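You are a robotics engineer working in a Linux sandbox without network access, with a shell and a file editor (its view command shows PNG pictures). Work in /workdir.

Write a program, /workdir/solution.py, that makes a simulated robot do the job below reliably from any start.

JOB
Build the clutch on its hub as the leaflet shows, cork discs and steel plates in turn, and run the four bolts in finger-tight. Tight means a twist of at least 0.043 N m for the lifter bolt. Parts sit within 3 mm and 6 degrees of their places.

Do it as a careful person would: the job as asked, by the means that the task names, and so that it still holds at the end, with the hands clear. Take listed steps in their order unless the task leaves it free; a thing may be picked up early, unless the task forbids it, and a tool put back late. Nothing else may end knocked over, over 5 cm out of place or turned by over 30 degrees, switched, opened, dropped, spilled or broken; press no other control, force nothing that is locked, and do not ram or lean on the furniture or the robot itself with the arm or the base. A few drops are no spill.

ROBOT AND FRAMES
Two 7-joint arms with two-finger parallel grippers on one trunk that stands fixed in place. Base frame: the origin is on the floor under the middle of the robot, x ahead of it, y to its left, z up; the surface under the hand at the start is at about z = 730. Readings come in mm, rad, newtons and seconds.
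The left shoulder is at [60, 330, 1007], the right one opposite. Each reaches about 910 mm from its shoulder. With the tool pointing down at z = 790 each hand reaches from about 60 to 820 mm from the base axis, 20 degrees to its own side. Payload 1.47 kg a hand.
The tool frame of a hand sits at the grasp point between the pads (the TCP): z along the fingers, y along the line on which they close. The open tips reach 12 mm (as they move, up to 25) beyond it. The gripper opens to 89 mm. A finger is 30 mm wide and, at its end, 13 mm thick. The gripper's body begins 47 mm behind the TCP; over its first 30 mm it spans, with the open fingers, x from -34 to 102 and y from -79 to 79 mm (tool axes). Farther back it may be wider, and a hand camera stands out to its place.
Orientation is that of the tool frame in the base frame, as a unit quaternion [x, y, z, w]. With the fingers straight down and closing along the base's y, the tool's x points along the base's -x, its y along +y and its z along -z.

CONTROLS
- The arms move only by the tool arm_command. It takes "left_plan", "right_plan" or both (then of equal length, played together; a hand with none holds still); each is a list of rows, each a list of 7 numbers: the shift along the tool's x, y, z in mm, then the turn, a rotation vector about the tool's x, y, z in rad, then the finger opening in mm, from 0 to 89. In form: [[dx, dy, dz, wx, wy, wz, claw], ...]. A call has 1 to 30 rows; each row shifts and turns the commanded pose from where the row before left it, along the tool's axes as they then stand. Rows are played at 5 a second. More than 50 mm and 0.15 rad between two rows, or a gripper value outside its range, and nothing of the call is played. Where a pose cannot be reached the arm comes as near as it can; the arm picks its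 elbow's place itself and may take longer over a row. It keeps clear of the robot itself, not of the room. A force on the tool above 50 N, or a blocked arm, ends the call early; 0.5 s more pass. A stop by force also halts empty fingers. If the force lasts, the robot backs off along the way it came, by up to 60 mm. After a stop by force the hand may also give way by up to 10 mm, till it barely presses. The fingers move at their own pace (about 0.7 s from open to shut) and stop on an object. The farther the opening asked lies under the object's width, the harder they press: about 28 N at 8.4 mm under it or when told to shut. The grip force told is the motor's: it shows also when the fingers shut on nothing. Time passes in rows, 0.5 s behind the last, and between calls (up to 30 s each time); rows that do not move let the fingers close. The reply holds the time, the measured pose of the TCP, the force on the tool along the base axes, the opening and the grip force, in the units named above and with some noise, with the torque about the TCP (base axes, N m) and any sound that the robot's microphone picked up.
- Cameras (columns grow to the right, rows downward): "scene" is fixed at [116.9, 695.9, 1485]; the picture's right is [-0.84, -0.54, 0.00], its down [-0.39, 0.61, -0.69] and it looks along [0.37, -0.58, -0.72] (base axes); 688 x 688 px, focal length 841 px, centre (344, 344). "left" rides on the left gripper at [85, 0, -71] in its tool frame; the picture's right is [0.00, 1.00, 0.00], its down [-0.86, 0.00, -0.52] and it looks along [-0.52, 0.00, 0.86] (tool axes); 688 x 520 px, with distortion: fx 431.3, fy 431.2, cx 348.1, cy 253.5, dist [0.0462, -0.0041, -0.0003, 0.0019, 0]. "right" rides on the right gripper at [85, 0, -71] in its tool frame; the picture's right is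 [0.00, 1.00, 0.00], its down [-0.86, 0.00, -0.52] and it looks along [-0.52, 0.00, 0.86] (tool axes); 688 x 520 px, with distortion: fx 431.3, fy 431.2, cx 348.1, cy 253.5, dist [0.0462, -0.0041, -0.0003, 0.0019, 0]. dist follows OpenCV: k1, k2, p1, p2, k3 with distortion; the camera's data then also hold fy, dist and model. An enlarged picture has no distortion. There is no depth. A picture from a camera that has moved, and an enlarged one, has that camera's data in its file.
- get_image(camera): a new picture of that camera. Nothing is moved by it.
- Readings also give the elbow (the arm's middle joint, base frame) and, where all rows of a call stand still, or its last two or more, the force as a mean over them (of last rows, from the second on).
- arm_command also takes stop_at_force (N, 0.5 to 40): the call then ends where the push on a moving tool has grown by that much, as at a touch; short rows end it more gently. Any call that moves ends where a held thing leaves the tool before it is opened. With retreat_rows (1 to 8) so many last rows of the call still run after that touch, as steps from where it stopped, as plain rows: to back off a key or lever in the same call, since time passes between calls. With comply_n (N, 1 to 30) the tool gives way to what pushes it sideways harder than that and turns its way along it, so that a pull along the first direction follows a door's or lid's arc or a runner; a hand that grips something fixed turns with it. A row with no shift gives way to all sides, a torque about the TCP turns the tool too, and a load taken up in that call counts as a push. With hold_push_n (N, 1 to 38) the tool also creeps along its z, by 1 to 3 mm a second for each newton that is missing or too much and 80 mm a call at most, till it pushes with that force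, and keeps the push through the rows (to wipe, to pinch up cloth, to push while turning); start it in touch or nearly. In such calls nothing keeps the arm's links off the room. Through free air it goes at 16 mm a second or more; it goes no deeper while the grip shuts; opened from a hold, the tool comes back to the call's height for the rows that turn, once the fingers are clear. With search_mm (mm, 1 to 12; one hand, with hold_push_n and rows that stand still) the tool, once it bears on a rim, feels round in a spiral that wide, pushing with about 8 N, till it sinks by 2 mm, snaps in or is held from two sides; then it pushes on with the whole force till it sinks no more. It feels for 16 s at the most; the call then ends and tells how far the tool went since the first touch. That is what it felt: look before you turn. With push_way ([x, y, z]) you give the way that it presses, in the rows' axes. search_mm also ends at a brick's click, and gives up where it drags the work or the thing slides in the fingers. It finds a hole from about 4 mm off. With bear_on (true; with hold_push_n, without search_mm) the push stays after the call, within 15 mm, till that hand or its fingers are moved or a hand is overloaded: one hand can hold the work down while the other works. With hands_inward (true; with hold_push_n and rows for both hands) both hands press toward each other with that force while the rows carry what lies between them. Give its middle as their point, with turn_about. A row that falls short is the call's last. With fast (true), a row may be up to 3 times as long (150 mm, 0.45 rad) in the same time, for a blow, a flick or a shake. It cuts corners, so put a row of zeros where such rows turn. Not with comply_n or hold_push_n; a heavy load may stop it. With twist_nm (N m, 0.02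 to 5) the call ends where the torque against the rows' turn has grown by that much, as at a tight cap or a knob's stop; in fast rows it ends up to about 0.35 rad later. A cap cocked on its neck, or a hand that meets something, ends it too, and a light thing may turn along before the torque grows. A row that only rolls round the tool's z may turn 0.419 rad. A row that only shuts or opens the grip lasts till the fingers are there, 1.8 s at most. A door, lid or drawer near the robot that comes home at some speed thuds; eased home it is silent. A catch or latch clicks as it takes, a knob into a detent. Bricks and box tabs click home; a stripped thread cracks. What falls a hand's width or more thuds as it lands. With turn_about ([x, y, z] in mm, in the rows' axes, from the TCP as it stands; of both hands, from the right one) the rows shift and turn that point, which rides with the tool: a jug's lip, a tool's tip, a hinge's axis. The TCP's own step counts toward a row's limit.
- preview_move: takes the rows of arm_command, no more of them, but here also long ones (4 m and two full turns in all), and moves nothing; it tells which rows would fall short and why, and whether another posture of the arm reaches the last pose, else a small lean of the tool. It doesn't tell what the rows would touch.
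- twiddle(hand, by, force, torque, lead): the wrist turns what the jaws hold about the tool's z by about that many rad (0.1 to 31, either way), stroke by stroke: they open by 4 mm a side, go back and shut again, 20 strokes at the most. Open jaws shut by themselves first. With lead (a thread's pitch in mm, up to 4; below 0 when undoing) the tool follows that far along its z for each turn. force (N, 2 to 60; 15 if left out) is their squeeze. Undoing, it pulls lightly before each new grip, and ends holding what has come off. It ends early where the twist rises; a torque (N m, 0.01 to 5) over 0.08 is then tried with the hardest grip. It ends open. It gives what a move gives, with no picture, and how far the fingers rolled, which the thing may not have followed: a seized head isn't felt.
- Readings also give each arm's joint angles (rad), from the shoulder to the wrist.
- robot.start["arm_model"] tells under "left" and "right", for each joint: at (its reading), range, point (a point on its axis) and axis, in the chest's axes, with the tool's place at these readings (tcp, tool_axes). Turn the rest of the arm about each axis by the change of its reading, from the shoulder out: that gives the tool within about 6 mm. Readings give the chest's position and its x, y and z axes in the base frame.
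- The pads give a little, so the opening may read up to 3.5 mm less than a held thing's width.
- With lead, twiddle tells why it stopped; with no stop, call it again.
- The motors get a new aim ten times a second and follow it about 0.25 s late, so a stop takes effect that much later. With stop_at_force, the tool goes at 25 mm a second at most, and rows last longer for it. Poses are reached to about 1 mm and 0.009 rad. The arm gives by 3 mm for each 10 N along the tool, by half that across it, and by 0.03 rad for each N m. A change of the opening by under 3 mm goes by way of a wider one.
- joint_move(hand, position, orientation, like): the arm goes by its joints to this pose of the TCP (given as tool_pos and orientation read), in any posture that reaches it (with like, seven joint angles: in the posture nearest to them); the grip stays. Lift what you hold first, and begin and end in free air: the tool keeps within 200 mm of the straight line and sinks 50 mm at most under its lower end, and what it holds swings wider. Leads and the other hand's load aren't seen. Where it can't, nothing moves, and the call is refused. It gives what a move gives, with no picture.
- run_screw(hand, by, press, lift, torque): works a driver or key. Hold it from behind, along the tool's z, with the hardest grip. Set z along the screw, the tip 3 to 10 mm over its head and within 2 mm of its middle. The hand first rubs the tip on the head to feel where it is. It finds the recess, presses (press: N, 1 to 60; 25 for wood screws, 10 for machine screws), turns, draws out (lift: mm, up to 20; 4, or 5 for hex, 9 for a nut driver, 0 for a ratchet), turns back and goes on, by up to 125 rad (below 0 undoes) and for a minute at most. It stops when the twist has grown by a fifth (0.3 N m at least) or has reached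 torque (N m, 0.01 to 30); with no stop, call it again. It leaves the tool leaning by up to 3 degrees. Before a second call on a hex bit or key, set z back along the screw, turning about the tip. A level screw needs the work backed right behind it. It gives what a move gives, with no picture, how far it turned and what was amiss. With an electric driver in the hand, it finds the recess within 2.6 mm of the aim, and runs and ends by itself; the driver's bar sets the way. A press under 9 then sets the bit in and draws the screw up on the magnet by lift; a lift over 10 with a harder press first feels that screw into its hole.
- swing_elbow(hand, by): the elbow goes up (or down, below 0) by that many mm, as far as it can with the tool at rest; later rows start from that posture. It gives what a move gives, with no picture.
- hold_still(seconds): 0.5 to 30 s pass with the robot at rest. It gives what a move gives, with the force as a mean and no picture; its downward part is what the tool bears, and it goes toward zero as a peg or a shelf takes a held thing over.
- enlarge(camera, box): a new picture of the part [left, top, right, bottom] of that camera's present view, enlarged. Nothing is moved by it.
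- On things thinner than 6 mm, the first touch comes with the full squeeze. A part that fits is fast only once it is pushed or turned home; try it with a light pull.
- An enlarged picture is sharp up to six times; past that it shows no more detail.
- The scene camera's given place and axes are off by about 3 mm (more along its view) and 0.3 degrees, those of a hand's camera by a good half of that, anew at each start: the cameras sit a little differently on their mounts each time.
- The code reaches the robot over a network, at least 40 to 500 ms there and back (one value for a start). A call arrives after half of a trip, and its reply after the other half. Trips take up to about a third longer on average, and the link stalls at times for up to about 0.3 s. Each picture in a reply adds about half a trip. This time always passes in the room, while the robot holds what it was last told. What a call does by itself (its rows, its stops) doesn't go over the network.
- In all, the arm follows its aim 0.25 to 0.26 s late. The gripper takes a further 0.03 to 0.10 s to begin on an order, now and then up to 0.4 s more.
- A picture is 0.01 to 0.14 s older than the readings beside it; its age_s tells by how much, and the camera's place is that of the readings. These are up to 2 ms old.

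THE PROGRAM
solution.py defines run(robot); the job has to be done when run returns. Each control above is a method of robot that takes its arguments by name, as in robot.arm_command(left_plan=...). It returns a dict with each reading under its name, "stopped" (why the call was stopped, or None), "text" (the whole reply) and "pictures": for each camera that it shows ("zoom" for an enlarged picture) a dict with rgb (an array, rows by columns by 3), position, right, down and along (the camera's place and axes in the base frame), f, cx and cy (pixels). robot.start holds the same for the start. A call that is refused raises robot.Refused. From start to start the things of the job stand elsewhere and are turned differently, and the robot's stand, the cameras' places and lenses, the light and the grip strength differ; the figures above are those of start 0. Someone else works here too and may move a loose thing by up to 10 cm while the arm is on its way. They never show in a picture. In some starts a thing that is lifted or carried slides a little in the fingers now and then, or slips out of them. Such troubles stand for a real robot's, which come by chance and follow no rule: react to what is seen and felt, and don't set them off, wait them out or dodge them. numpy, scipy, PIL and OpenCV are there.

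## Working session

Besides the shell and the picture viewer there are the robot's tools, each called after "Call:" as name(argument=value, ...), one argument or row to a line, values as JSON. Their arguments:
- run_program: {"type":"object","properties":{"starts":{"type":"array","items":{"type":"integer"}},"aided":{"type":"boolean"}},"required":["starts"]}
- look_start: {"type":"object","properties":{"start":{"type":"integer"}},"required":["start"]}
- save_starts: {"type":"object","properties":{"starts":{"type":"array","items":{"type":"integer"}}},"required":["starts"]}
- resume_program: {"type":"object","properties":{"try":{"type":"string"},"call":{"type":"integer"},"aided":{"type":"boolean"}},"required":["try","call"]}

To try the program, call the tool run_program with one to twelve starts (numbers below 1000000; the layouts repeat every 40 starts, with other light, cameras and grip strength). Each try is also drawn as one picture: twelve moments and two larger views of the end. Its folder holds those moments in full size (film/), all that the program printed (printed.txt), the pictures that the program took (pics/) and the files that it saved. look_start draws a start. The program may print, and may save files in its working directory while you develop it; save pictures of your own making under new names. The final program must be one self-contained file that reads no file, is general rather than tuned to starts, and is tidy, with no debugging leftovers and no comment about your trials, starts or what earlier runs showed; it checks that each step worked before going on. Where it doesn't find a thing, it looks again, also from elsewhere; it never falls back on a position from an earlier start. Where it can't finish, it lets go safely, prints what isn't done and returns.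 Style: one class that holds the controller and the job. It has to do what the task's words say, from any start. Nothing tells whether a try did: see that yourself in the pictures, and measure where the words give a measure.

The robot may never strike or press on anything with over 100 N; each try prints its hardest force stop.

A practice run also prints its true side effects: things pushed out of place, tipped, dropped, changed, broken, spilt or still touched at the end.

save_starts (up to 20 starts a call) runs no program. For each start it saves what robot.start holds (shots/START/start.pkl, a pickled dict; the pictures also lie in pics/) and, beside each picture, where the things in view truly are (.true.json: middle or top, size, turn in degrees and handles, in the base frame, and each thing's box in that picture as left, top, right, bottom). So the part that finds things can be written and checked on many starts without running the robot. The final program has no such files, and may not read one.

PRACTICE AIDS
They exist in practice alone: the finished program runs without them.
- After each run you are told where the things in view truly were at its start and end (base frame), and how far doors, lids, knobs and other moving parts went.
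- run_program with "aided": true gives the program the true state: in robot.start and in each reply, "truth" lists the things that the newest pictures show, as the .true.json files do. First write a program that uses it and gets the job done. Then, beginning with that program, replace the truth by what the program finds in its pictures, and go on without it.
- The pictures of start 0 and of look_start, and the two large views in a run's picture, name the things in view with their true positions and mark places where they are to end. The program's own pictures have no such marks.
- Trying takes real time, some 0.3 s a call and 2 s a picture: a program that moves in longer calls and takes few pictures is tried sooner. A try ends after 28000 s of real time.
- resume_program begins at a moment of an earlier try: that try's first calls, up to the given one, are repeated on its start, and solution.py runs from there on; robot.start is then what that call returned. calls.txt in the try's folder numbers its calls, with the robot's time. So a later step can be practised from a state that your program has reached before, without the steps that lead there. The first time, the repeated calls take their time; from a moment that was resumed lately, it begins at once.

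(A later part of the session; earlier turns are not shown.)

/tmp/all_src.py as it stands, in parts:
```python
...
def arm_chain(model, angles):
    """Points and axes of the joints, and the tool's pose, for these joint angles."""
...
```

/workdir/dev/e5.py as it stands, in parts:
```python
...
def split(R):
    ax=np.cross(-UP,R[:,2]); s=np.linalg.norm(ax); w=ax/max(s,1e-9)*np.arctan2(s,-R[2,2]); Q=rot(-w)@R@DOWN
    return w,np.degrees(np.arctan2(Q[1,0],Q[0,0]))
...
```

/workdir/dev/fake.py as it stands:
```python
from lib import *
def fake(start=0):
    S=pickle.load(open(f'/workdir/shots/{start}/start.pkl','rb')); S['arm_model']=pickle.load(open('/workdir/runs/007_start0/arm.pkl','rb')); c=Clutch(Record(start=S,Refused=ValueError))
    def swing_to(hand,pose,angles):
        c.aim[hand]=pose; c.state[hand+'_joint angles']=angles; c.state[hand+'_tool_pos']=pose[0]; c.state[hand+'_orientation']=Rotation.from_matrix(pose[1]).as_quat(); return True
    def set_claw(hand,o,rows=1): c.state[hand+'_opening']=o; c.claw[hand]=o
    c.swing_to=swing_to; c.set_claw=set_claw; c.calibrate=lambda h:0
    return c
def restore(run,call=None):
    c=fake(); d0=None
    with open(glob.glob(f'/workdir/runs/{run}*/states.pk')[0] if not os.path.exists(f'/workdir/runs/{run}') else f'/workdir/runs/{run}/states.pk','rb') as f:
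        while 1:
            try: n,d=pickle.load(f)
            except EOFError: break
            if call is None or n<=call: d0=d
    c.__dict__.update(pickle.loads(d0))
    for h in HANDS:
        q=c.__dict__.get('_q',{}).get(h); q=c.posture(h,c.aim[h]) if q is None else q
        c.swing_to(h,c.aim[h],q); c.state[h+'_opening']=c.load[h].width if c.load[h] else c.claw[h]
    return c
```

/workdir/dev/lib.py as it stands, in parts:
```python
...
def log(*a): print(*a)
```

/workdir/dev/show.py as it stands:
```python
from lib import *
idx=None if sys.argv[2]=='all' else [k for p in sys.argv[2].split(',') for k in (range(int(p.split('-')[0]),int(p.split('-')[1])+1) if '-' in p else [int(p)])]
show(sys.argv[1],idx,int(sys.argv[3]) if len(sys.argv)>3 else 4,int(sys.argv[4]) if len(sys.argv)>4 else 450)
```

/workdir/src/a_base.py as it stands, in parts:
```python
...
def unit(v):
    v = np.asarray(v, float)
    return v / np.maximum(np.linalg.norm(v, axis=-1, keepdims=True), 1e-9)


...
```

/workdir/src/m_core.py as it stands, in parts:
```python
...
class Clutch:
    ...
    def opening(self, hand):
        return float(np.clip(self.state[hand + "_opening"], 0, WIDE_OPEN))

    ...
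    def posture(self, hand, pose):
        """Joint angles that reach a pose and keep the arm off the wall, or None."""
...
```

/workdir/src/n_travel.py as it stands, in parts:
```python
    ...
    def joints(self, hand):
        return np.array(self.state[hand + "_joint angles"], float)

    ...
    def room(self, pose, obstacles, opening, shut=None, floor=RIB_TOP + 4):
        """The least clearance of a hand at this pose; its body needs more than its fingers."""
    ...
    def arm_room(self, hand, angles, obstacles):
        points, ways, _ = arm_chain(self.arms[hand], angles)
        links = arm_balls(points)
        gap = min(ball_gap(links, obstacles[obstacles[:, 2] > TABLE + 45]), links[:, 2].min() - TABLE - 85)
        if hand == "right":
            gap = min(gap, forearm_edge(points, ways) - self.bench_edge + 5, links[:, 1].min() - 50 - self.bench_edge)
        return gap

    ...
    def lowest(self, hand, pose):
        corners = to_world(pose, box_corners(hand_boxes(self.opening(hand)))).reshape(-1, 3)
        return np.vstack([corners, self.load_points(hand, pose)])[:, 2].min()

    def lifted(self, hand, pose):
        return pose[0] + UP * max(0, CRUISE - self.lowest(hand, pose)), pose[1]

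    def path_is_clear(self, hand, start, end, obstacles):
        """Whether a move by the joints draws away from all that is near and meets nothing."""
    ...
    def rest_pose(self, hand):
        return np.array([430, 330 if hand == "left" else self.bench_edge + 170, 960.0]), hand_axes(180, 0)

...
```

Call:
run_program(
  starts=[22,9,0,1],
)

```text
start 22: the program ran to its end; ended at 199 s after 140 calls; force stops 0; side effects: none; picture: runs/056_start22/film.png
truly, at the start (base frame, mm): cork clutch disc middle [348.0, 194.0, 744.0], turned -15.0 degrees; steel clutch plate middle [406.0, -289.0, 744.0], turned -27.0 degrees; cork clutch disc middle [453.0, 127.0, 744.0], turned -13.0 degrees; steel clutch plate middle [411.0, -270.0, 747.0], turned -62.0 degrees; cork clutch disc middle [458.0, 343.0, 739.0], turned -173.0 degrees; steel clutch plate middle [417.0, -294.0, 745.0], turned -12.0 degrees; cork clutch disc middle [681.0, 254.0, 731.0], turned -155.0 degrees; gold pressure plate middle [477.0, -481.0, 744.0], turned 132.0 degrees; blue coil spring middle [622.0, -223.0, 741.0], turned 28.0 degrees; blue coil spring middle [450.0, -104.0, 741.0], turned 109.0 degrees; blue coil spring middle [299.0, -157.0, 741.0], turned 146.0 degrees; blue coil spring middle [646.0, -405.0, 741.0], turned 107.0 degrees; star plate middle [589.0, 25.0, 740.0], turned -56.0 degrees; lifter bolt middle [328.0, 8.0, 741.0], turned -158.0 degrees; lifter bolt middle [448.0, -170.0, 741.0], turned 51.0 degrees; lifter bolt middle [269.0, -110.0, 741.0], turned -79.0 degrees
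truly, at the end (base frame, mm): cork clutch disc middle [351.0, 196.0, 744.0], turned -12.0 degrees; steel clutch plate middle [407.0, -291.0, 744.0], turned -27.0 degrees; cork clutch disc middle [453.0, 127.0, 744.0], turned -13.0 degrees; steel clutch plate middle [411.0, -272.0, 747.0], turned -64.0 degrees; cork clutch disc middle [457.0, 341.0, 739.0], turned -171.0 degrees; steel clutch plate middle [418.0, -297.0, 745.0], turned -12.0 degrees; cork clutch disc middle [681.0, 254.0, 731.0], turned -155.0 degrees; gold pressure plate middle [477.0, -481.0, 744.0], turned 132.0 degrees; blue coil spring middle [622.0, -223.0, 741.0], turned 28.0 degrees; blue coil spring middle [450.0, -104.0, 741.0], turned 109.0 degrees; blue coil spring middle [299.0, -157.0, 741.0], turned 146.0 degrees; blue coil spring middle [646.0, -405.0, 741.0], turned 107.0 degrees; star plate middle [589.0, 25.0, 740.0], turned -56.0 degrees; lifter bolt middle [328.0, 8.0, 741.0], turned -158.0 degrees; lifter bolt middle [448.0, -170.0, 741.0], turned 51.0 degrees; lifter bolt middle [269.0, -110.0, 741.0], turned -79.0 degrees

start 9: the program ran to its end; ended at 285 s after 184 calls; force stops 0; side effects: none; picture: runs/056_start9/film.png
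truly, at the start (base frame, mm): cork clutch disc middle [434.0, 156.0, 744.0], turned -90.0 degrees; steel clutch plate middle [393.0, -123.0, 740.0], turned 73.0 degrees; cork clutch disc middle [526.0, -100.0, 744.0], turned -179.0 degrees; steel clutch plate middle [456.0, -203.0, 744.0], turned 63.0 degrees; cork clutch disc middle [514.0, 403.0, 735.0], turned -53.0 degrees; steel clutch plate middle [585.0, -410.0, 741.0], turned -120.0 degrees; cork clutch disc middle [436.0, 302.0, 744.0], turned -134.0 degrees; gold pressure plate middle [413.0, -247.0, 751.0], turned 48.0 degrees; blue coil spring middle [507.0, 14.0, 738.0], turned -90.0 degrees; blue coil spring middle [447.0, 11.0, 749.0], turned 99.0 degrees; blue coil spring middle [408.0, 14.0, 749.0], turned 105.0 degrees; blue coil spring middle [703.0, 28.0, 741.0], turned -75.0 degrees; star plate middle [553.0, -445.0, 739.0], turned -147.0 degrees; lifter bolt middle [686.0, 244.0, 741.0], turned 126.0 degrees; lifter bolt middle [376.0, -30.0, 749.0], turned -103.0 degrees; lifter bolt middle [336.0, 3.0, 741.0], turned -140.0 degrees
truly, at the end (base frame, mm): cork clutch disc middle [444.0, 154.0, 744.0], turned -107.0 degrees; steel clutch plate middle [392.0, -124.0, 740.0], turned 75.0 degrees; cork clutch disc middle [525.0, -96.0, 744.0], turned 178.0 degrees; steel clutch plate middle [457.0, -203.0, 744.0], turned 63.0 degrees; cork clutch disc middle [514.0, 403.0, 735.0], turned -53.0 degrees; steel clutch plate middle [585.0, -410.0, 741.0], turned -120.0 degrees; cork clutch disc middle [431.0, 311.0, 744.0], turned -147.0 degrees; gold pressure plate middle [413.0, -247.0, 751.0], turned 48.0 degrees; blue coil spring middle [507.0, 14.0, 738.0], turned -90.0 degrees; blue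 coil spring middle [447.0, 11.0, 749.0], turned 99.0 degrees; blue coil spring middle [408.0, 14.0, 749.0], turned 105.0 degrees; blue coil spring middle [703.0, 28.0, 741.0], turned -75.0 degrees; lifter bolt middle [686.0, 244.0, 741.0], turned 126.0 degrees; lifter bolt middle [376.0, -30.0, 749.0], turned -103.0 degrees; lifter bolt middle [336.0, 3.0, 741.0], turned -140.0 degrees; lifter bolt middle [503.0, 63.0, 741.0], turned 153.0 degrees

start 0: the program ran to its end; ended at 332 s after 236 calls; force stops 0; side effects: none; picture: runs/056_start0/film.png
truly, at the start (base frame, mm): cork clutch disc middle [474.0, 383.0, 744.0], turned 106.0 degrees; steel clutch plate middle [481.0, -411.0, 741.0], turned -176.0 degrees; cork clutch disc middle [396.0, 196.0, 744.0], turned 178.0 degrees; steel clutch plate middle [370.0, -107.0, 738.0], turned -40.0 degrees; cork clutch disc middle [597.0, 355.0, 741.0], turned -44.0 degrees; steel clutch plate middle [563.0, -309.0, 741.0], turned -100.0 degrees; cork clutch disc middle [503.0, 240.0, 744.0], turned -172.0 degrees; gold pressure plate middle [418.0, -262.0, 749.0], turned 74.0 degrees; blue coil spring middle [515.0, -84.0, 741.0], turned -16.0 degrees; blue coil spring middle [641.0, -110.0, 747.0], turned 123.0 degrees; blue coil spring middle [672.0, 117.0, 741.0], turned -106.0 degrees; blue coil spring middle [618.0, 57.0, 747.0], turned -165.0 degrees; star plate middle [493.0, 38.0, 743.0], turned 93.0 degrees; lifter bolt middle [718.0, -96.0, 741.0], turned 109.0 degrees; lifter bolt middle [332.0, 49.0, 741.0], turned 38.0 degrees; lifter bolt middle [709.0, -281.0, 741.0], turned 83.0 degrees
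truly, at the end (base frame, mm): cork clutch disc middle [475.0, 382.0, 744.0], turned 104.0 degrees; steel clutch plate middle [481.0, -415.0, 741.0], turned -176.0 degrees; cork clutch disc middle [397.0, 196.0, 744.0], turned 178.0 degrees; steel clutch plate middle [364.0, -113.0, 740.0], turned -39.0 degrees; cork clutch disc middle [597.0, 355.0, 741.0], turned -44.0 degrees; steel clutch plate middle [563.0, -309.0, 741.0], turned -100.0 degrees; cork clutch disc middle [503.0, 241.0, 744.0], turned -171.0 degrees; gold pressure plate middle [418.0, -262.0, 749.0], turned 74.0 degrees; blue coil spring middle [515.0, -84.0, 741.0], turned -16.0 degrees; blue coil spring middle [641.0, -110.0, 747.0], turned 123.0 degrees; blue coil spring middle [672.0, 117.0, 741.0], turned -106.0 degrees; blue coil spring middle [618.0, 57.0, 747.0], turned -165.0 degrees; star plate middle [493.0, 38.0, 743.0], turned 93.0 degrees; lifter bolt middle [718.0, -96.0, 741.0], turned 109.0 degrees; lifter bolt middle [332.0, 49.0, 741.0], turned 38.0 degrees; lifter bolt middle [709.0, -281.0, 741.0], turned 83.0 degrees

start 1: the program ran to its end; ended at 297 s after 217 calls; force stops 0; side effects: none; picture: runs/056_start1/film.png
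truly, at the start (base frame, mm): cork clutch disc middle [495.0, 381.0, 741.0], turned 31.0 degrees; steel clutch plate middle [439.0, -312.0, 739.0], turned -18.0 degrees; cork clutch disc middle [684.0, 368.0, 742.0], turned -111.0 degrees; steel clutch plate middle [727.0, -372.0, 740.0], turned -78.0 degrees; cork clutch disc middle [584.0, 283.0, 743.0], turned -70.0 degrees; steel clutch plate middle [439.0, -233.0, 739.0], turned -51.0 degrees; cork clutch disc middle [706.0, 202.0, 741.0], turned 146.0 degrees; gold pressure plate middle [556.0, -282.0, 749.0], turned -129.0 degrees; blue coil spring middle [611.0, -79.0, 738.0], turned 89.0 degrees; blue coil spring middle [510.0, 15.0, 749.0], turned -20.0 degrees; blue coil spring middle [512.0, 72.0, 741.0], turned 9.0 degrees; blue coil spring middle [765.0, -208.0, 741.0], turned -126.0 degrees; star plate middle [454.0, 157.0, 747.0], turned -179.0 degrees; lifter bolt middle [418.0, -52.0, 741.0], turned 162.0 degrees; lifter bolt middle [555.0, 72.0, 741.0], turned 14.0 degrees; lifter bolt middle [428.0, -89.0, 741.0], turned 87.0 degrees
truly, at the end (base frame, mm): cork clutch disc middle [493.0, 381.0, 741.0], turned 34.0 degrees; steel clutch plate middle [441.0, -313.0, 739.0], turned -18.0 degrees; cork clutch disc middle [684.0, 368.0, 742.0], turned -111.0 degrees; steel clutch plate middle [726.0, -372.0, 740.0], turned -79.0 degrees; cork clutch disc middle [583.0, 282.0, 743.0], turned -73.0 degrees; steel clutch plate middle [439.0, -231.0, 739.0], turned -49.0 degrees; cork clutch disc middle [706.0, 203.0, 741.0], turned 147.0 degrees; gold pressure plate middle [556.0, -280.0, 749.0], turned -130.0 degrees; blue coil spring middle [611.0, -79.0, 738.0], turned 89.0 degrees; blue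 coil spring middle [510.0, 15.0, 749.0], turned -20.0 degrees; blue coil spring middle [512.0, 72.0, 741.0], turned 9.0 degrees; blue coil spring middle [765.0, -208.0, 741.0], turned -126.0 degrees; star plate middle [454.0, 157.0, 747.0], turned -179.0 degrees; lifter bolt middle [418.0, -52.0, 741.0], turned 162.0 degrees; lifter bolt middle [555.0, 72.0, 741.0], turned 14.0 degrees; lifter bolt middle [428.0, -89.0, 741.0], turned 87.0 degrees
```

```bash
cd /workdir; tail -3 dev/mon.log; for s in 22 9 0 1; do echo == $s; grep "TEST\|load sc\|after\|no pick\|STOP\|close in\|NO TRAV" runs/056_start$s/log.txt | sed 's/^\[[0-9/]*\] *//; s/load sc//; s/opening//' | tr -s ' ' | awk '/^after/{printf "%s: ",$0; next}{print}' | cut -c1-130; done
```

```text
== 22
TEST cork 6 lean 30
NO TRAVEL left [461.97 175.33 786.02] [ 0.48 -0.11 -0.87] [ 0.85 -0.2 0.5 ]
no pick
TEST cork 12 lean 45
close in [ 0. 0.73 -0.26] depth 4.0 of 3.7 aside 0.5 push 0.3
arm_command STOP stopped in row 6 (left hand): the held thing left the tool
no pick
TEST cork 7.2 lean 30
close in [ 0.35 -0.09 -0.37] depth 4.1 of 3.7 aside 0.3 push 1.7
 0.77 slid [-0.86 -0.39 0.36 -0.16 -0.66 -0.75] 16.6 16.3
after level rows True:  0.81 slid [-0.29 0.43 -0.11 -0.02 0.51 -0.45] 16.6 15.6
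after level joints True:  0.75 slid [-0.91 -0.32 0.37 -1.3 -0.49 -1.11] 16.6 15.8
after tilt rows True:  0.79 slid [-0.15 0.32 0.25 0.68 0.3 0.14] 16.6 15.7
after side tilt rows True:  0.79 slid [-0.18 0.04 0.22 -0.24 0.02 -0.26] 16.6 16.0
arm_command STOP stopped in row 21 (left hand): touch
TEST steel 6 lean 30
close in [-0.31 1.1 0.3 ] depth 2.9 of 3.2 aside 1.1 push -0.6
 0.76 slid [-0.39 -1.12 0.31 -0.17 0.01 0.58] 11.0 12.5
after level rows True:  0.78 slid [-0.65 0.06 -0.11 -0.52 0.09 0.63] 11.0 12.1
after level joints True:  0.78 slid [-0.1 0.02 0.12 -0.14 0.07 -0.06] 11.0 12.1
after tilt rows True:  0.81 slid [-0.6 0.08 0.46 -0.33 -0.17 0.57] 11.0 12.3
after side tilt rows True:  0.79 slid [-0.25 -0.02 0.15 -0.28 0.01 0.04] 11.0 12.3
arm_command STOP stopped in row 21 (right hand): touch
== 9
TEST cork 6 lean 45
close in [-0.45 0.49 -0.14] depth 3.8 of 3.7 aside 0.1 push -0.2
 0.75 slid [-1.56 1.01 -0.16 -0.07 -0.66 1.28] 16.6 13.2
after level rows True:  0.74 slid [-0.99 0.07 0.47 0.2 0.21 0.83] 16.6 13.3
after level joints True:  0.74 slid [-0.99 -0.05 0.31 0.7 0.15 1.42] 16.6 13.5
after tilt rows True:  0.77 slid [ 0.07 -0.5 -0.4 -0.45 0.1 0.14] 16.1 13.1
after side tilt rows True:  0.76 slid [-0.21 -0.09 0.22 0.11 0.07 0.35] 16.3 13.3
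arm_command STOP stopped in row 21 (right hand): touch
TEST cork 12 lean 45
close in [-0.56 0.06 1.03] depth 2.7 of 3.7 aside 0.2 push 0.4
 0.76 slid [-2.13 -0.34 -0.7 0.69 -0.17 -2.04] 16.0 25.9
after level rows True:  0.74 slid [-0.94 -0.24 0.34 0.07 -0.49 -0.84] 16.0 25.0
after level joints True:  0.74 slid [-0.18 -0.25 0.24 -0.09 -0.07 -0.09] 16.0 25.0
arm_command STOP stopped in row 3 (left hand): the held thing left the tool
after tilt rows False: TEST cork 7.2 lean 45
close in [0.14 0.51 0.18] depth 3.5 of 3.7 aside 0.0 push 1.3
 0.75 slid [-0.08 -0.38 0.17 0.18 -0.07 -0.04] 16.1 17.5
after level rows True:  0.72 slid [-0.76 0.1 0.33 -1.17 -0.2 -1.38] 16.1 17.7
after level joints True:  0.67 slid [-2.45 0.43 1.59 -2.91 -0.27 -3.57] 16.1 17.2
arm_command STOP stopped in row 3 (left hand): the held thing left the tool
after tilt rows False: TEST steel 6 lean 30
close in [ 1.25 0.41 -0.52] depth 3.7 of 3.2 aside 1.2 push -0.2
 0.78 slid [-2.7 -1.01 1.78 -2.95 -2.6 -3.62] 11.2 15.9
after level rows True:  0.81 slid [-0.36 -0.13 0.47 0.32 -0.06 0.06] 11.2 16.2
after level joints True:  0.82 slid [-0.28 -0.1 0.23 0.3 -0.01 -0. ] 11.2 16.4
after tilt rows True:  0.81 slid [-0.16 -0.01 0.15 0.13 -0.06 -0.01] 11.2 16.0
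after side tilt rows True:  0.82 slid [ 0.17 0.08 -0.28 -0.12 0.05 -0.11] 11.2 16.3
== 0
TEST cork 6 lean 45
close in [0.58 0.73 0.35] depth 3.4 of 3.7 aside 0.6 push 0.6
 0.79 slid [ 0.24 0.13 0.05 -0.14 0.23 -0.04] 16.2 12.6
after level rows True:  0.79 slid [-0.25 0.01 0.38 0.2 -0.05 -0.1 ] 16.2 13.1
after level joints True:  0.80 slid [-0.39 0.03 0.32 -0.31 0.03 -0.4 ] 16.2 12.8
after tilt rows True:  0.79 slid [-0.21 -0.01 0.11 0.06 0.07 -0.04] 16.2 13.1
after side tilt rows True:  0.81 slid [-0.12 -0.03 0.16 -0.19 -0.05 -0.22] 16.2 12.4
arm_command STOP stopped in row 21 (left hand): touch
TEST cork 12 lean 45
close in [0.31 0.29 0.73] depth 3.0 of 3.7 aside 0.4 push -0.1
 0.82 slid [-0.18 -1.05 0.01 0.05 0.22 -0.07] 16.0 24.9
after level rows True:  0.80 slid [-1.03 -0.02 0.73 0.46 0.19 -0.36] 16.0 25.2
after level joints True:  0.78 slid [-0.04 -0.14 0.05 -0.11 -0.22 -0.13] 16.0 25.2
after tilt rows True:  0.77 slid [-0.48 -0.24 0.11 -0.46 -0.36 -0.82] 16.0 25.4
after side tilt rows True:  0.77 slid [-0.16 0.04 0.02 -0.08 -0.16 -0.7 ] 16.0 24.7
arm_command STOP stopped in row 21 (left hand): touch
TEST cork 7.2 lean 45
close in [ 0.74 -1.08 0.59] depth 3.1 of 3.7 aside 1.2 push -0.5
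 0.80 slid [ 0.06 1.71 -0.41 -0.3 0.07 -0.01] 15.9 16.1
after level rows True:  0.81 slid [-0.43 0.07 0.35 0.24 -0.17 0.53] 15.9 16.4
after level joints True:  0.81 slid [-0.02 0.03 0.03 -0.01 -0.07 0.04] 15.9 16.4
after tilt rows True:  0.81 slid [-0.57 0. 0.32 0.18 0.09 0.58] 15.9 16.5
after side tilt rows True:  0.82 slid [-0.24 -0.08 0.15 0.08 -0.01 0.5 ] 15.9 16.8
arm_command STOP stopped in row 21 (left hand): touch
TEST steel 6 lean 45
close in [-0.82 0.54 0.85] depth 2.4 of 3.2 aside 0.8 push -1.6
 0.85 slid [-0.02 -0.68 0.2 0.3 0.1 0.1 ] 10.7 15.5
after level rows True:  0.86 slid [-0.12 -0.04 0.19 0.15 -0.05 0.05] 10.7 15.8
after level joints True:  0.86 slid [-0.08 0. 0.11 -0.01 0. -0.06] 10.7 15.7
after tilt rows True:  0.86 slid [-0.04 -0.06 -0.14 0.06 -0.05 -0.15] 10.7 16.2
after side tilt rows True:  0.85 slid [-0.01 0.07 0.05 0.25 0.12 -0.01] 10.7 16.0
arm_command STOP stopped in row 23 (right hand): touch
TEST steel 12 lean 45
close in [0.49 0.13 2.01] depth 1.2 of 3.2 aside 0.5 push 4.2
no pick
TEST steel 7.2 lean 45
close in [ 0.84 -0.51 -1.07] depth 4.1 of 3.2 aside 0.5 push -0.5
 0.77 slid [-0.46 0.66 1. 0.02 -0.06 -0.61] 10.7 17.0
after level rows True:  0.79 slid [ 0.06 0.01 0.24 -0.34 -0.3 0.01] 10.7 17.2
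after level joints True:  0.78 slid [ 0.18 -0.24 -0.48 0.16 0.26 0.1 ] 10.7 17.2
after tilt rows True:  0.74 slid [-0.01 0.1 0.98 0.21 -0.39 -0.24] 10.7 16.9
arm_command STOP stopped in row 5 (right hand): the arm was blocked
after side tilt rows True:  0.72 slid [ 0.1 0.07 0.05 0.09 -0.06 0.14] 10.7 17.2
arm_command STOP stopped in row 23 (right hand): touch
== 1
TEST cork 6 lean 45
close in [0.29 1.22 0.3 ] depth 3.3 of 3.7 aside 1.0 push -0.2
 0.80 slid [ 0.14 -1.61 -0.24 0.36 -0.3 0.28] 15.8 16.5
after level rows True:  0.80 slid [-0.52 -0.31 0.65 -0.22 -0.2 -0.26] 15.8 16.1
after level joints True:  0.79 slid [ 0.04 -0.05 0.06 -0.04 -0.25 -0.12] 15.8 16.1
after tilt rows True:  0.79 slid [-0.46 0.12 0.18 -0.14 0.16 -0.53] 15.8 16.8
after side tilt rows True:  0.76 slid [-0.42 0. 0.3 -0.19 -0.02 -0.53] 15.8 16.3
arm_command STOP stopped in row 21 (left hand): touch
TEST cork 12 lean 45
close in [ 0.07 -0.33 -0.39] depth 4.0 of 3.7 aside 0.4 push 0.2
 0.82 slid [-0.04 0.76 -0.21 -0.23 0.16 0.28] 16.4 26.4
after level rows True:  0.84 slid [-0.48 0.01 -0.05 0. -0.24 0.67] 16.4 26.1
after level joints True:  0.83 slid [-0.04 0.04 0.02 0.05 0.13 0.03] 16.4 26.1
after tilt rows True:  0.82 slid [-0.58 -0.08 0.26 -0.15 0.12 0.5 ] 16.4 25.8
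after side tilt rows True:  0.81 slid [-0.45 -0.04 0.13 -0.05 0.03 0.6 ] 16.4 26.1
arm_command STOP stopped in row 22 (left hand): touch
TEST cork 7.2 lean 45
close in [-0.3 -0.9 -0.51] depth 4.4 of 3.7 aside 0.3 push -0.8
 0.80 slid [-1.07 -0.67 -1.47 0.77 -0.36 -1.66] 16.5 22.0
after level rows True:  0.78 slid [-0.64 -0.43 0.54 -0.15 -0.39 -0.29] 16.5 22.2
after level joints True:  0.76 slid [-0.72 -0.05 0.39 -0.13 0.02 -0.51] 16.5 22.4
after tilt rows True:  0.79 slid [ 0.02 0.52 -0.39 0.56 0.6 -0.04] 16.5 22.4
after side tilt rows True:  0.79 slid [-0.14 -0.01 0.13 -0.04 0.08 -0.12] 16.5 22.4
arm_command STOP stopped in row 22 (left hand): touch
TEST steel 6 lean 30
close in [ 0.03 -1.46 0.48] depth 2.7 of 3.2 aside 1.3 push 0.3
 0.83 slid [-0.95 -1.53 0.24 0.23 0.22 0.29] 10.8 16.2
after level rows True:  0.79 slid [-0.12 0.1 0.16 -0.07 -0.09 -0.09] 10.8 16.1
after level joints True:  0.80 slid [-0.04 -0.01 -0.02 0.12 -0.11 0.12] 10.8 16.3
after tilt rows True:  0.78 slid [ 0.06 0.04 -0.14 0.26 0. 0.18] 10.8 16.4
after side tilt rows True:  0.76 slid [ 0.03 0.06 0.04 0.2 -0.03 -0.04] 10.8 16.5
arm_command STOP stopped in row 22 (right hand): touch
NO TRAVEL right [ 683.45 -348.75 890.32] [ 0.33 -0.19 -0.93] [ 0.8 -0.46 0.38]
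NO TRAVEL right [ 701.27 -329.42 890.32] [ 0.19 -0.33 -0.93] [ 0.46 -0.8 0.38]
NO TRAVEL right [ 726.36 -321.6 890.32] [ 0. -0.38 -0.93] [-0. -0.93 0.38]
NO TRAVEL right [ 677.68 -374.4 890.32] [ 0.38 0. -0.93] [ 0.93 -0. 0.38]
NO TRAVEL right [ 430. -318. 960.] [ 0. 0. -1.] [ 1. -0. 0.]
TEST steel 12 lean 30
close in [0.92 0.09 1.84] depth 1.3 of 3.2 aside 0.3 push 3.7
no picktail: cannot open 'dev/mon.log' for reading: No such file or directory
```

```bash
cd /workdir/dev && cat mon.log; ls /workdir/dev/mon.log; pgrep -fa mon.sh; python3 show.py 055_start22 92,97,98,99,118,158 3 600; sed -n 1,75p ../src/f_hint.py
```

```text
# ------------------------------------------------------------------ finding
# The bench is mapped on a grid. A tint is the logarithm of red and of blue against green.

CELL = 2.0
GRID = np.moveaxis(np.mgrid[150:1000:CELL, -760:620:CELL], 0, -1)
PART_LEVEL = TABLE + 13
TINTS = {"wood": (0.2, -0.29), "grey": (0.05, -0.08), "yellow": (0.26, -0.54), "green": (-0.2, -0.22),
         "blue": (-0.13, 0.13), "navy": (-0.2, 0.42), "red": (0.62, -0.14)}
# How a loose part may lie: its tilt, the step between the headings to try and the doubt in its tilt, in degrees.
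LIES = {"cork": [(0, 360, 6)], "steel": [(0, 360, 6)], "gold": [(0, 360, 6)], "star": [(0, 360, 7), (18, 60, 7)],
        "spring": [(0, 360, 2), (90, 30, 6), (45, 60, 15)],
        "bolt": [(0, 360, 2), (180, 360, 2), (72, 30, 6), (100, 30, 6), (36, 60, 14)]}


def disc(radius):
    size = 2 * int(radius / CELL) + 1
    return cv2.getStructuringElement(cv2.MORPH_ELLIPSE, (size, size))


def opened(mask, radius):
    return cv2.morphologyEx(mask.astype(np.uint8), cv2.MORPH_OPEN, disc(radius)) > 0


def closed(mask, radius):
    return ~opened(~mask, radius)


def footprint(points, margin):
    """The cells within a margin of these points."""
    mask = np.zeros(GRID.shape[:2], np.uint8)
    cells = np.rint((np.reshape(points, (-1, 3))[:, :2] - GRID[0, 0]) / CELL).astype(int)
    mask[tuple(np.clip(cells, 0, np.array(mask.shape) - 1).T)] = 1
    return cv2.dilate(mask, disc(margin)) > 0


def plan_of(view, z):
    """A view laid on the grid at a height: its colours, its edges, and which surface each cell seems to be.

    An edge is a complex number with twice its direction as the phase.
    """
    pixels = project(view, np.dstack([GRID, np.full(GRID.shape[:2], z)]))
    blur = round(max(0.8, 0.6 * pixels_per_mm(view, on_level(view, view.centre, z))), 1)
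    image, shown = sample(log_image(view, blur), pixels), sample(view.free, pixels, cv2.BORDER_CONSTANT) > 0
    colour = np.log(np.exp(image) - 19)
    tint = colour[..., [0, 2]] - colour[..., [1]]
    woody = shown & (norm(tint - TINTS["wood"]) < 0.15)
    if woody.sum() > 500:
        tint += TINTS["wood"] - np.median(tint[woody], 0)
    labels = np.argmin([norm(tint - np.float32(reference)) for reference in TINTS.values()], 0)
    dx, dy = (cv2.Sobel(image, cv2.CV_32F, a, b) / 4 for a, b in ((0, 1), (1, 0)))
    edges = ((dx + 1j * dy) ** 2).sum(-1)
    edges *= cv2.erode(shown.astype(np.uint8), disc(CELL)) / (abs(edges) + 0.15 ** 2)
    return Record(view=view, z=z, light=image.mean(-1), tint=tint, shown=shown, edges=edges,
                  **{name: shown & (labels == k) for k, name in enumerate(TINTS)})


def explained_by(plan, things, margin):
    """The cells on which these things appear."""
    points = np.vstack([np.zeros((0, 3))] + [skin(thing) for thing in things])
    return footprint(on_level(plan.view, project(plan.view, points), plan.z), margin)


def on_circles(values, radii, width, waves=0):
    """For each cell, the mean of the values on circles round it, weighted by a wave along them."""
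    offsets = np.add.outer(np.arange(-36, 37), 1j * np.arange(-36, 37)) * CELL
    band = sum(np.exp(-0.5 * ((abs(offsets) - radius) / width) ** 2) / radius for radius in radii)
    kernel = band / band.sum() * np.exp(1j * waves * np.angle(offsets))
    parts = (np.real, np.imag) if waves else (np.real,)
    return sum(cv2.filter2D(np.float32(part(values)), -1, np.float32(part(kernel))) for part in parts)


def peaks_of(plan, response, least, apart):
    cells = np.nonzero((response > least) & (response >= cv2.dilate(response, disc(apart))))cat: mon.log: No such file or directory
ls: cannot access '/workdir/dev/mon.log': No such file or directory
```

View /workdir/view/a.png

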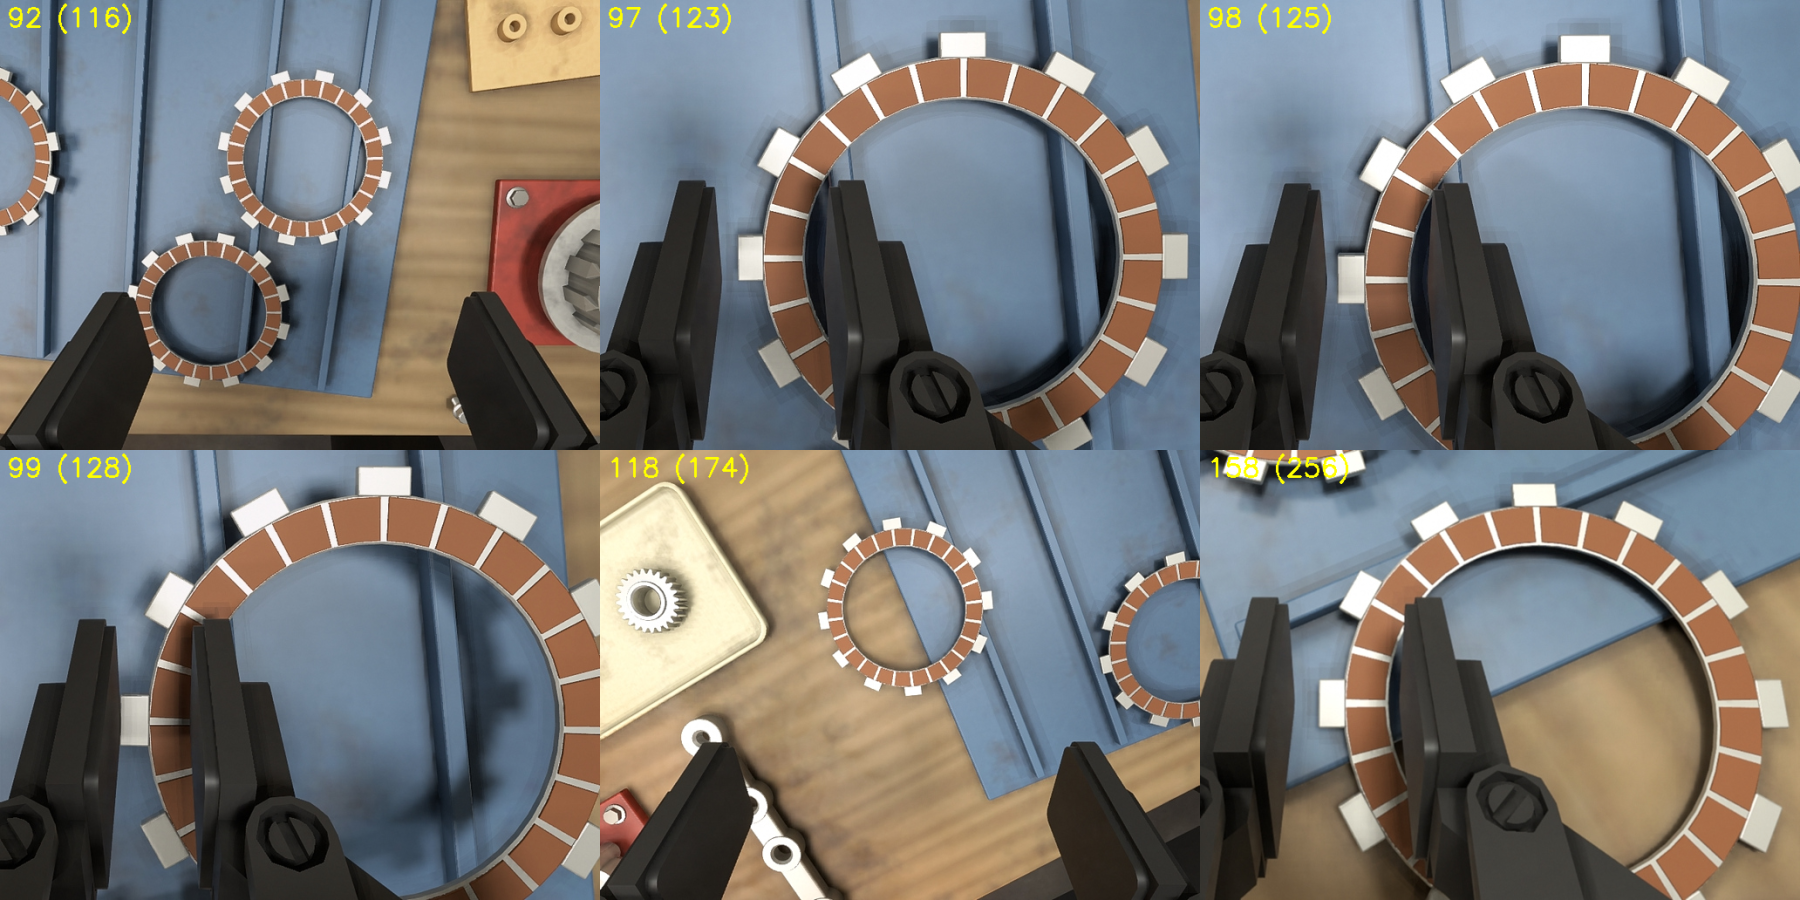

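```bash
cd /workdir/dev && cat > why.py <<'E'
from fake import *
import re
def why(c,hand,pose):
    obstacles=c.obstacles(hand)
    high, over, rest = c.lifted(hand, c.aim[hand]), c.lifted(hand, pose), c.rest_pose(hand)
    P=dict(now=c.joints(hand),**{k:c.posture(hand,v) for k,v in dict(high=high,over=over,rest=rest,pose=pose).items()})
    for k,q in P.items(): print('   ',k,None if q is None else np.degrees(q).round())
    for a,b in (('now','high'),('high','over'),('high','rest'),('rest','over'),('over','pose')):
        if P[a] is None or P[b] is None: continue
        R=[];A=[];H=[]
        for s in np.linspace(0,1,9):
            q=P[a]+s*(P[b]-P[a]); p=arm_chain(c.arms[hand],q)[2]
            R.append(c.room(p,obstacles,c.opening(hand))); A.append(c.arm_room(hand,q,obstacles)+12); H.append(c.lowest(hand,p))
        print('   ',a,b,c.path_is_clear(hand,P[a],P[b],obstacles),np.round(R),np.round(A),np.round(H))
if __name__=='__main__':
  for run,n in (('055_start22',128),('055_start22',172),('055_start9',125),('055_start9',163),('055_start0',616),('056_start22',0),('056_start1',0)):
    L=[l for l in open(f'/workdir/runs/{run}/log.txt') if 'NO TRAVEL' in l and (n==0 or l.startswith('[%d/'%n))][0]
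    n=int(L[1:].split('/')[0]); print(run,L.strip())
    hand=L.split()[3]; p,z,x=[np.array(v.split(),float) for v in re.findall(r'\[([^\]/]*)\]',L)]
    z=unit(z); x=unit(x-z*(x@z)); c=restore(run,n)
    why(c,hand,(p,np.c_[x,np.cross(z,x),z]))
E
python3 why.py
```

```text
055_start22 [128/99] NO TRAVEL left [428.94 -74.56 833.9 ] [ 0.02 -0.49 -0.87] [ 0.01 -0.87  0.49]
    now [  14.    9.   -2.  141. -116.   -1.  116.]
    high [ 17. -10.   0. 157. -34.   4.  37.]
    over [ 44.  12.  -0. 126.  46.  28. -83.]
    rest [  0. -19.   0. 137.  -0.  62.   0.]
    pose [ 45.  17.   0. 125.  53.  25. -91.]
    now high False [23. 36. 48. 91. 94. 94. 94. 94. 94.] [126. 137. 149. 160. 171. 180. 189. 196. 202.] [769. 781. 793. 804. 814. 824. 832. 839. 845.]
    high over True [94. 94. 94. 94. 94. 94. 94. 53. 40.] [202. 207. 210. 211. 211. 210. 194. 177. 163.] [845. 842. 839. 836. 834. 833. 835. 839. 845.]
    high rest True [94. 94. 94. 94. 94. 94. 94. 94. 94.] [202. 213. 225. 237. 250. 264. 277. 292. 307.] [845. 847. 851. 856. 863. 871. 881. 894. 908.]
    rest over True [94. 94. 94. 94. 94. 94. 94. 94. 40.] [307. 298. 288. 278. 266. 252. 229. 195. 163.] [908. 905. 902. 898. 892. 884. 873. 860. 845.]
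    over pose True [40. 35. 31. 27. 23. 19. 16. 13. 10.] [163. 158. 153. 148. 143. 138. 133. 128. 124.] [845. 840. 835. 830. 825. 819. 814. 809. 803.]
055_start22 [172/117] NO TRAVEL right [386.42 223.67 783.83] [-0.51  0.49 -0.71] [-0.5  0.5  0.7]
    now [ -5. -18.  -1. 137.  -1.  62.  -6.]
    high [ -6. -18.  -0. 137.   0.  62.  -6.]
    over [  46.   40.   -0.   84.   50.   67. -115.]
    rest [ -6. -18.  -0. 137.   0.  62.  -6.]
    pose [  46.   49.    0.   83.   54.   61. -122.]
    now high True [94. 94. 94. 94. 94. 94. 94. 94. 94.] [75. 75. 75. 76. 76. 76. 76. 77. 77.] [935. 935. 935. 935. 935. 935. 935. 935. 935.]
    high over False [94. 94. 94. 94. 94. 94. 85. 14. -9.] [ 77.  75.  80.  95. 118. 150. 187. 112.  43.] [935. 931. 924. 915. 903. 890. 876. 861. 845.]
    high rest True [94. 94. 94. 94. 94. 94. 94. 94. 94.] [77. 77. 77. 77. 77. 77. 77. 77. 77.] [935. 935. 935. 935. 935. 935. 935. 935. 935.]
    rest over False [94. 94. 94. 94. 94. 94. 85. 14. -9.] [ 77.  75.  80.  95. 118. 150. 187. 112.  43.] [935. 931. 924. 915. 903. 890. 876. 861. 845.]
    over pose True [-9. -8. -4.  1.  8. 15. 24. 22. 11.] [43. 47. 51. 56. 62. 69. 76. 83. 87.] [845. 834. 823. 812. 800. 789. 778. 766. 755.]
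055_start9 [125/98] NO TRAVEL right [480.71 -18.02 831.81] [-0.02 -0.71 -0.7 ] [ 0.06 -0.7   0.71]
    now [ 44.  39.  -2.  97. -49.  65. 131.]
    high [ 43.  31.   0.  97. -47.  71. 126.]
    over [ 49.  45.  -0.  71. -27. 101. 141.]
    rest [  2. -19.  -0. 137.  -0.  62.   2.]
    pose [ 49.  48.  -0.  73. -27.  96. 143.]
    now high True [22. 29. 36. 40. 46. 52. 59. 67. 75.] [ 71.  80.  88.  96. 105. 114. 122. 131. 140.] [768. 777. 787. 797. 806. 816. 826. 835. 845.]
    high over True [75. 73. 72. 70. 67. 64. 54. 12.  1.] [140. 142. 141. 130. 119. 108.  97.  87.  77.] [845. 845. 846. 846. 845. 845. 845. 845. 845.]
    high rest True [75. 94. 94. 94. 94. 94. 94. 94. 94.] [140. 156. 122.  92.  66.  46.  32.  24.  23.] [845. 857. 870. 880. 887. 892. 896. 898. 899.]
    rest over True [94. 94. 94. 94. 94. 94. 94. 82.  1.] [ 23.  25.  37.  58.  87. 124. 165. 145.  77.] [899. 902. 903. 902. 898. 890. 877. 860. 845.]
    over pose False [ 1. -0. -1. -1. -1. -1.  0.  2.  3.] [77. 75. 74. 73. 72. 71. 70. 69. 69.] [845. 840. 834. 829. 823. 818. 813. 807. 802.]
055_start9 [163/113] NO TRAVEL right [ 469.59 -246.78  784.78] [ 0.47  0.16 -0.87] [0.82 0.27 0.5 ]
    now [ 28. -17.   4. 150. -30.  39.  83.]
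    high [ 32. -17.   0. 150. -31.  40.  85.]
    over [ 16. -13.  -0. 160.  29.   3. -31.]
    rest [  2. -19.  -0. 137.  -0.  62.   2.]
    pose [  19.   10.    0.  140.  137.    0. -136.]
    now high True [94. 94. 94. 94. 94. 94. 94. 94. 94.] [29. 28. 28. 27. 26. 26. 25. 25. 24.] [868. 868. 868. 868. 868. 868. 868. 868. 867.]
    high over True [94. 94. 94. 94. 94. 94. 94. 94. 94.] [24. 24. 25. 25. 25. 25. 25. 25. 25.] [867. 859. 852. 849. 846. 845. 845. 845. 845.]
    high rest True [94. 94. 94. 94. 94. 94. 94. 94. 94.] [24. 22. 20. 19. 18. 19. 20. 21. 23.] [867. 874. 881. 888. 896. 904. 914. 924. 935.]
    rest over True [94. 94. 94. 94. 94. 94. 94. 94. 94.] [23. 22. 22. 22. 22. 22. 23. 24. 25.] [935. 918. 903. 890. 878. 868. 859. 851. 845.]
    over pose False [94. 94. 94. 94. 94. 53. 39. 25. 11.] [25. 30. 34. 39. 44. 48. 54. 59. 64.] [845. 839. 831. 821. 809. 796. 782. 769. 755.]
055_start0 [616/288] NO TRAVEL right [ 430. -318.  960.] [ 0.  0. -1.] [ 1. -0.  0.]
    now [108.  76. -97. 112.  75.  91.  62.]
    high [ 40.  12.  -0. 119.   0.  49. 107.]
    over [  2. -19.  -0. 137.  -0.  62.   2.]
    rest [  2. -19.  -0. 137.  -0.  62.   2.]
    pose [  2. -19.  -0. 137.  -0.  62.   2.]
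    now high False [ 19.  -6.  -2. -22. -33. -26. -24.  -6.  27.] [151. 100.  64.  45.  31.  26.  48.  94. 124.] [836. 776. 731. 704. 695. 704. 731. 778. 845.]
    high over True [27. 47. 94. 94. 94. 94. 94. 94. 94.] [124.  99.  78.  59.  44.  32.  25.  21.  22.] [845. 860. 875. 888. 900. 910. 920. 928. 935.]
    high rest True [27. 47. 94. 94. 94. 94. 94. 94. 94.] [124.  99.  78.  59.  44.  32.  25.  21.  22.] [845. 860. 875. 888. 900. 910. 920. 928. 935.]
    rest over True [94. 94. 94. 94. 94. 94. 94. 94. 94.] [22. 22. 22. 22. 22. 22. 22. 22. 22.] [935. 935. 935. 935. 935. 935. 935. 935. 935.]
    over pose True [94. 94. 94. 94. 94. 94. 94. 94. 94.] [22. 22. 22. 22. 22. 22. 22. 22. 22.] [935. 935. 935. 935. 935. 935. 935. 935. 935.]
056_start22 [53/39] NO TRAVEL left [461.97 175.33 786.02] [ 0.48 -0.11 -0.87] [ 0.85 -0.2   0.5 ]
    now [ 18. -18.   1. 152.  28.  32. -64.]
    high [ 18. -18.  -0. 152.  28.  32. -64.]
    over [ 17. -10.   0. 157. -31.   4.  35.]
    rest [  0. -19.   0. 137.  -0.  62.   0.]
    pose [  13.   11.    0.  139. -128.    0.  128.]
    now high True [94. 94. 94. 94. 94. 94. 94. 94. 94.] [240. 240. 240. 240. 240. 240. 239. 239. 239.] [875. 875. 875. 875. 874. 874. 874. 874. 874.]
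    high over True [94. 94. 94. 94. 94. 94. 94. 94. 94.] [239. 235. 231. 227. 223. 218. 214. 208. 202.] [874. 867. 862. 858. 855. 852. 850. 848. 845.]
    high rest True [94. 94. 94. 94. 94. 94. 94. 94. 94.] [239. 248. 256. 264. 272. 281. 289. 293. 299.] [874. 880. 886. 892. 899. 907. 915. 924. 935.]
    rest over True [94. 94. 94. 94. 94. 94. 94. 94. 94.] [299. 287. 277. 263. 250. 237. 225. 213. 202.] [935. 918. 903. 890. 879. 869. 860. 852. 845.]
    over pose False [94. 94. 94. 94. 94. 51. 38. 24. 11.] [202. 195. 187. 176. 165. 152. 139. 126. 113.] [845. 839. 830. 820. 809. 797. 784. 770. 756.]
056_start1 [201/98] NO TRAVEL right [ 683.45 -348.75  890.32] [ 0.33 -0.19 -0.93] [ 0.8  -0.46  0.38]
    now [ 75.  52. -81. 123.  38.  73. 124.]
    high [  3.   8.  -0. 122. -13.  70. 163.]
    over [  1.  22.   0. 107. -21.  33.  46.]
    rest [  2. -19.   0. 137.  -0.  62.   2.]
    pose [  1.  22.   0. 107. -21.  33.  46.]
    now high False [55. 27. 12. 10. 11. 18. 38. 93. 91.] [129. 113.  97.  86.  89.  79.  57.  38.  28.] [796. 764. 743. 735. 738. 752. 775. 807. 845.]
    high over True [91. 75. 58. 49. 48. 48. 56. 72. 94.] [28. 27. 27. 27. 27. 26. 26. 25. 24.] [845. 844. 843. 843. 844. 847. 850. 855. 861.]
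    high rest True [91. 74. 59. 56. 59. 71. 93. 94. 94.] [28. 27. 26. 25. 24. 23. 22. 22. 21.] [845. 857. 867. 879. 891. 903. 913. 924. 935.]
    rest over True [94. 94. 94. 94. 94. 94. 94. 94. 94.] [21. 22. 23. 24. 24. 24. 24. 24. 24.] [935. 931. 926. 919. 911. 901. 889. 876. 861.]
    over pose True [94. 94. 94. 94. 94. 94. 94. 94. 94.] [24. 24. 24. 24. 24. 24. 24. 24. 24.] [861. 861. 861. 861. 861. 861. 861. 861. 861.]
```

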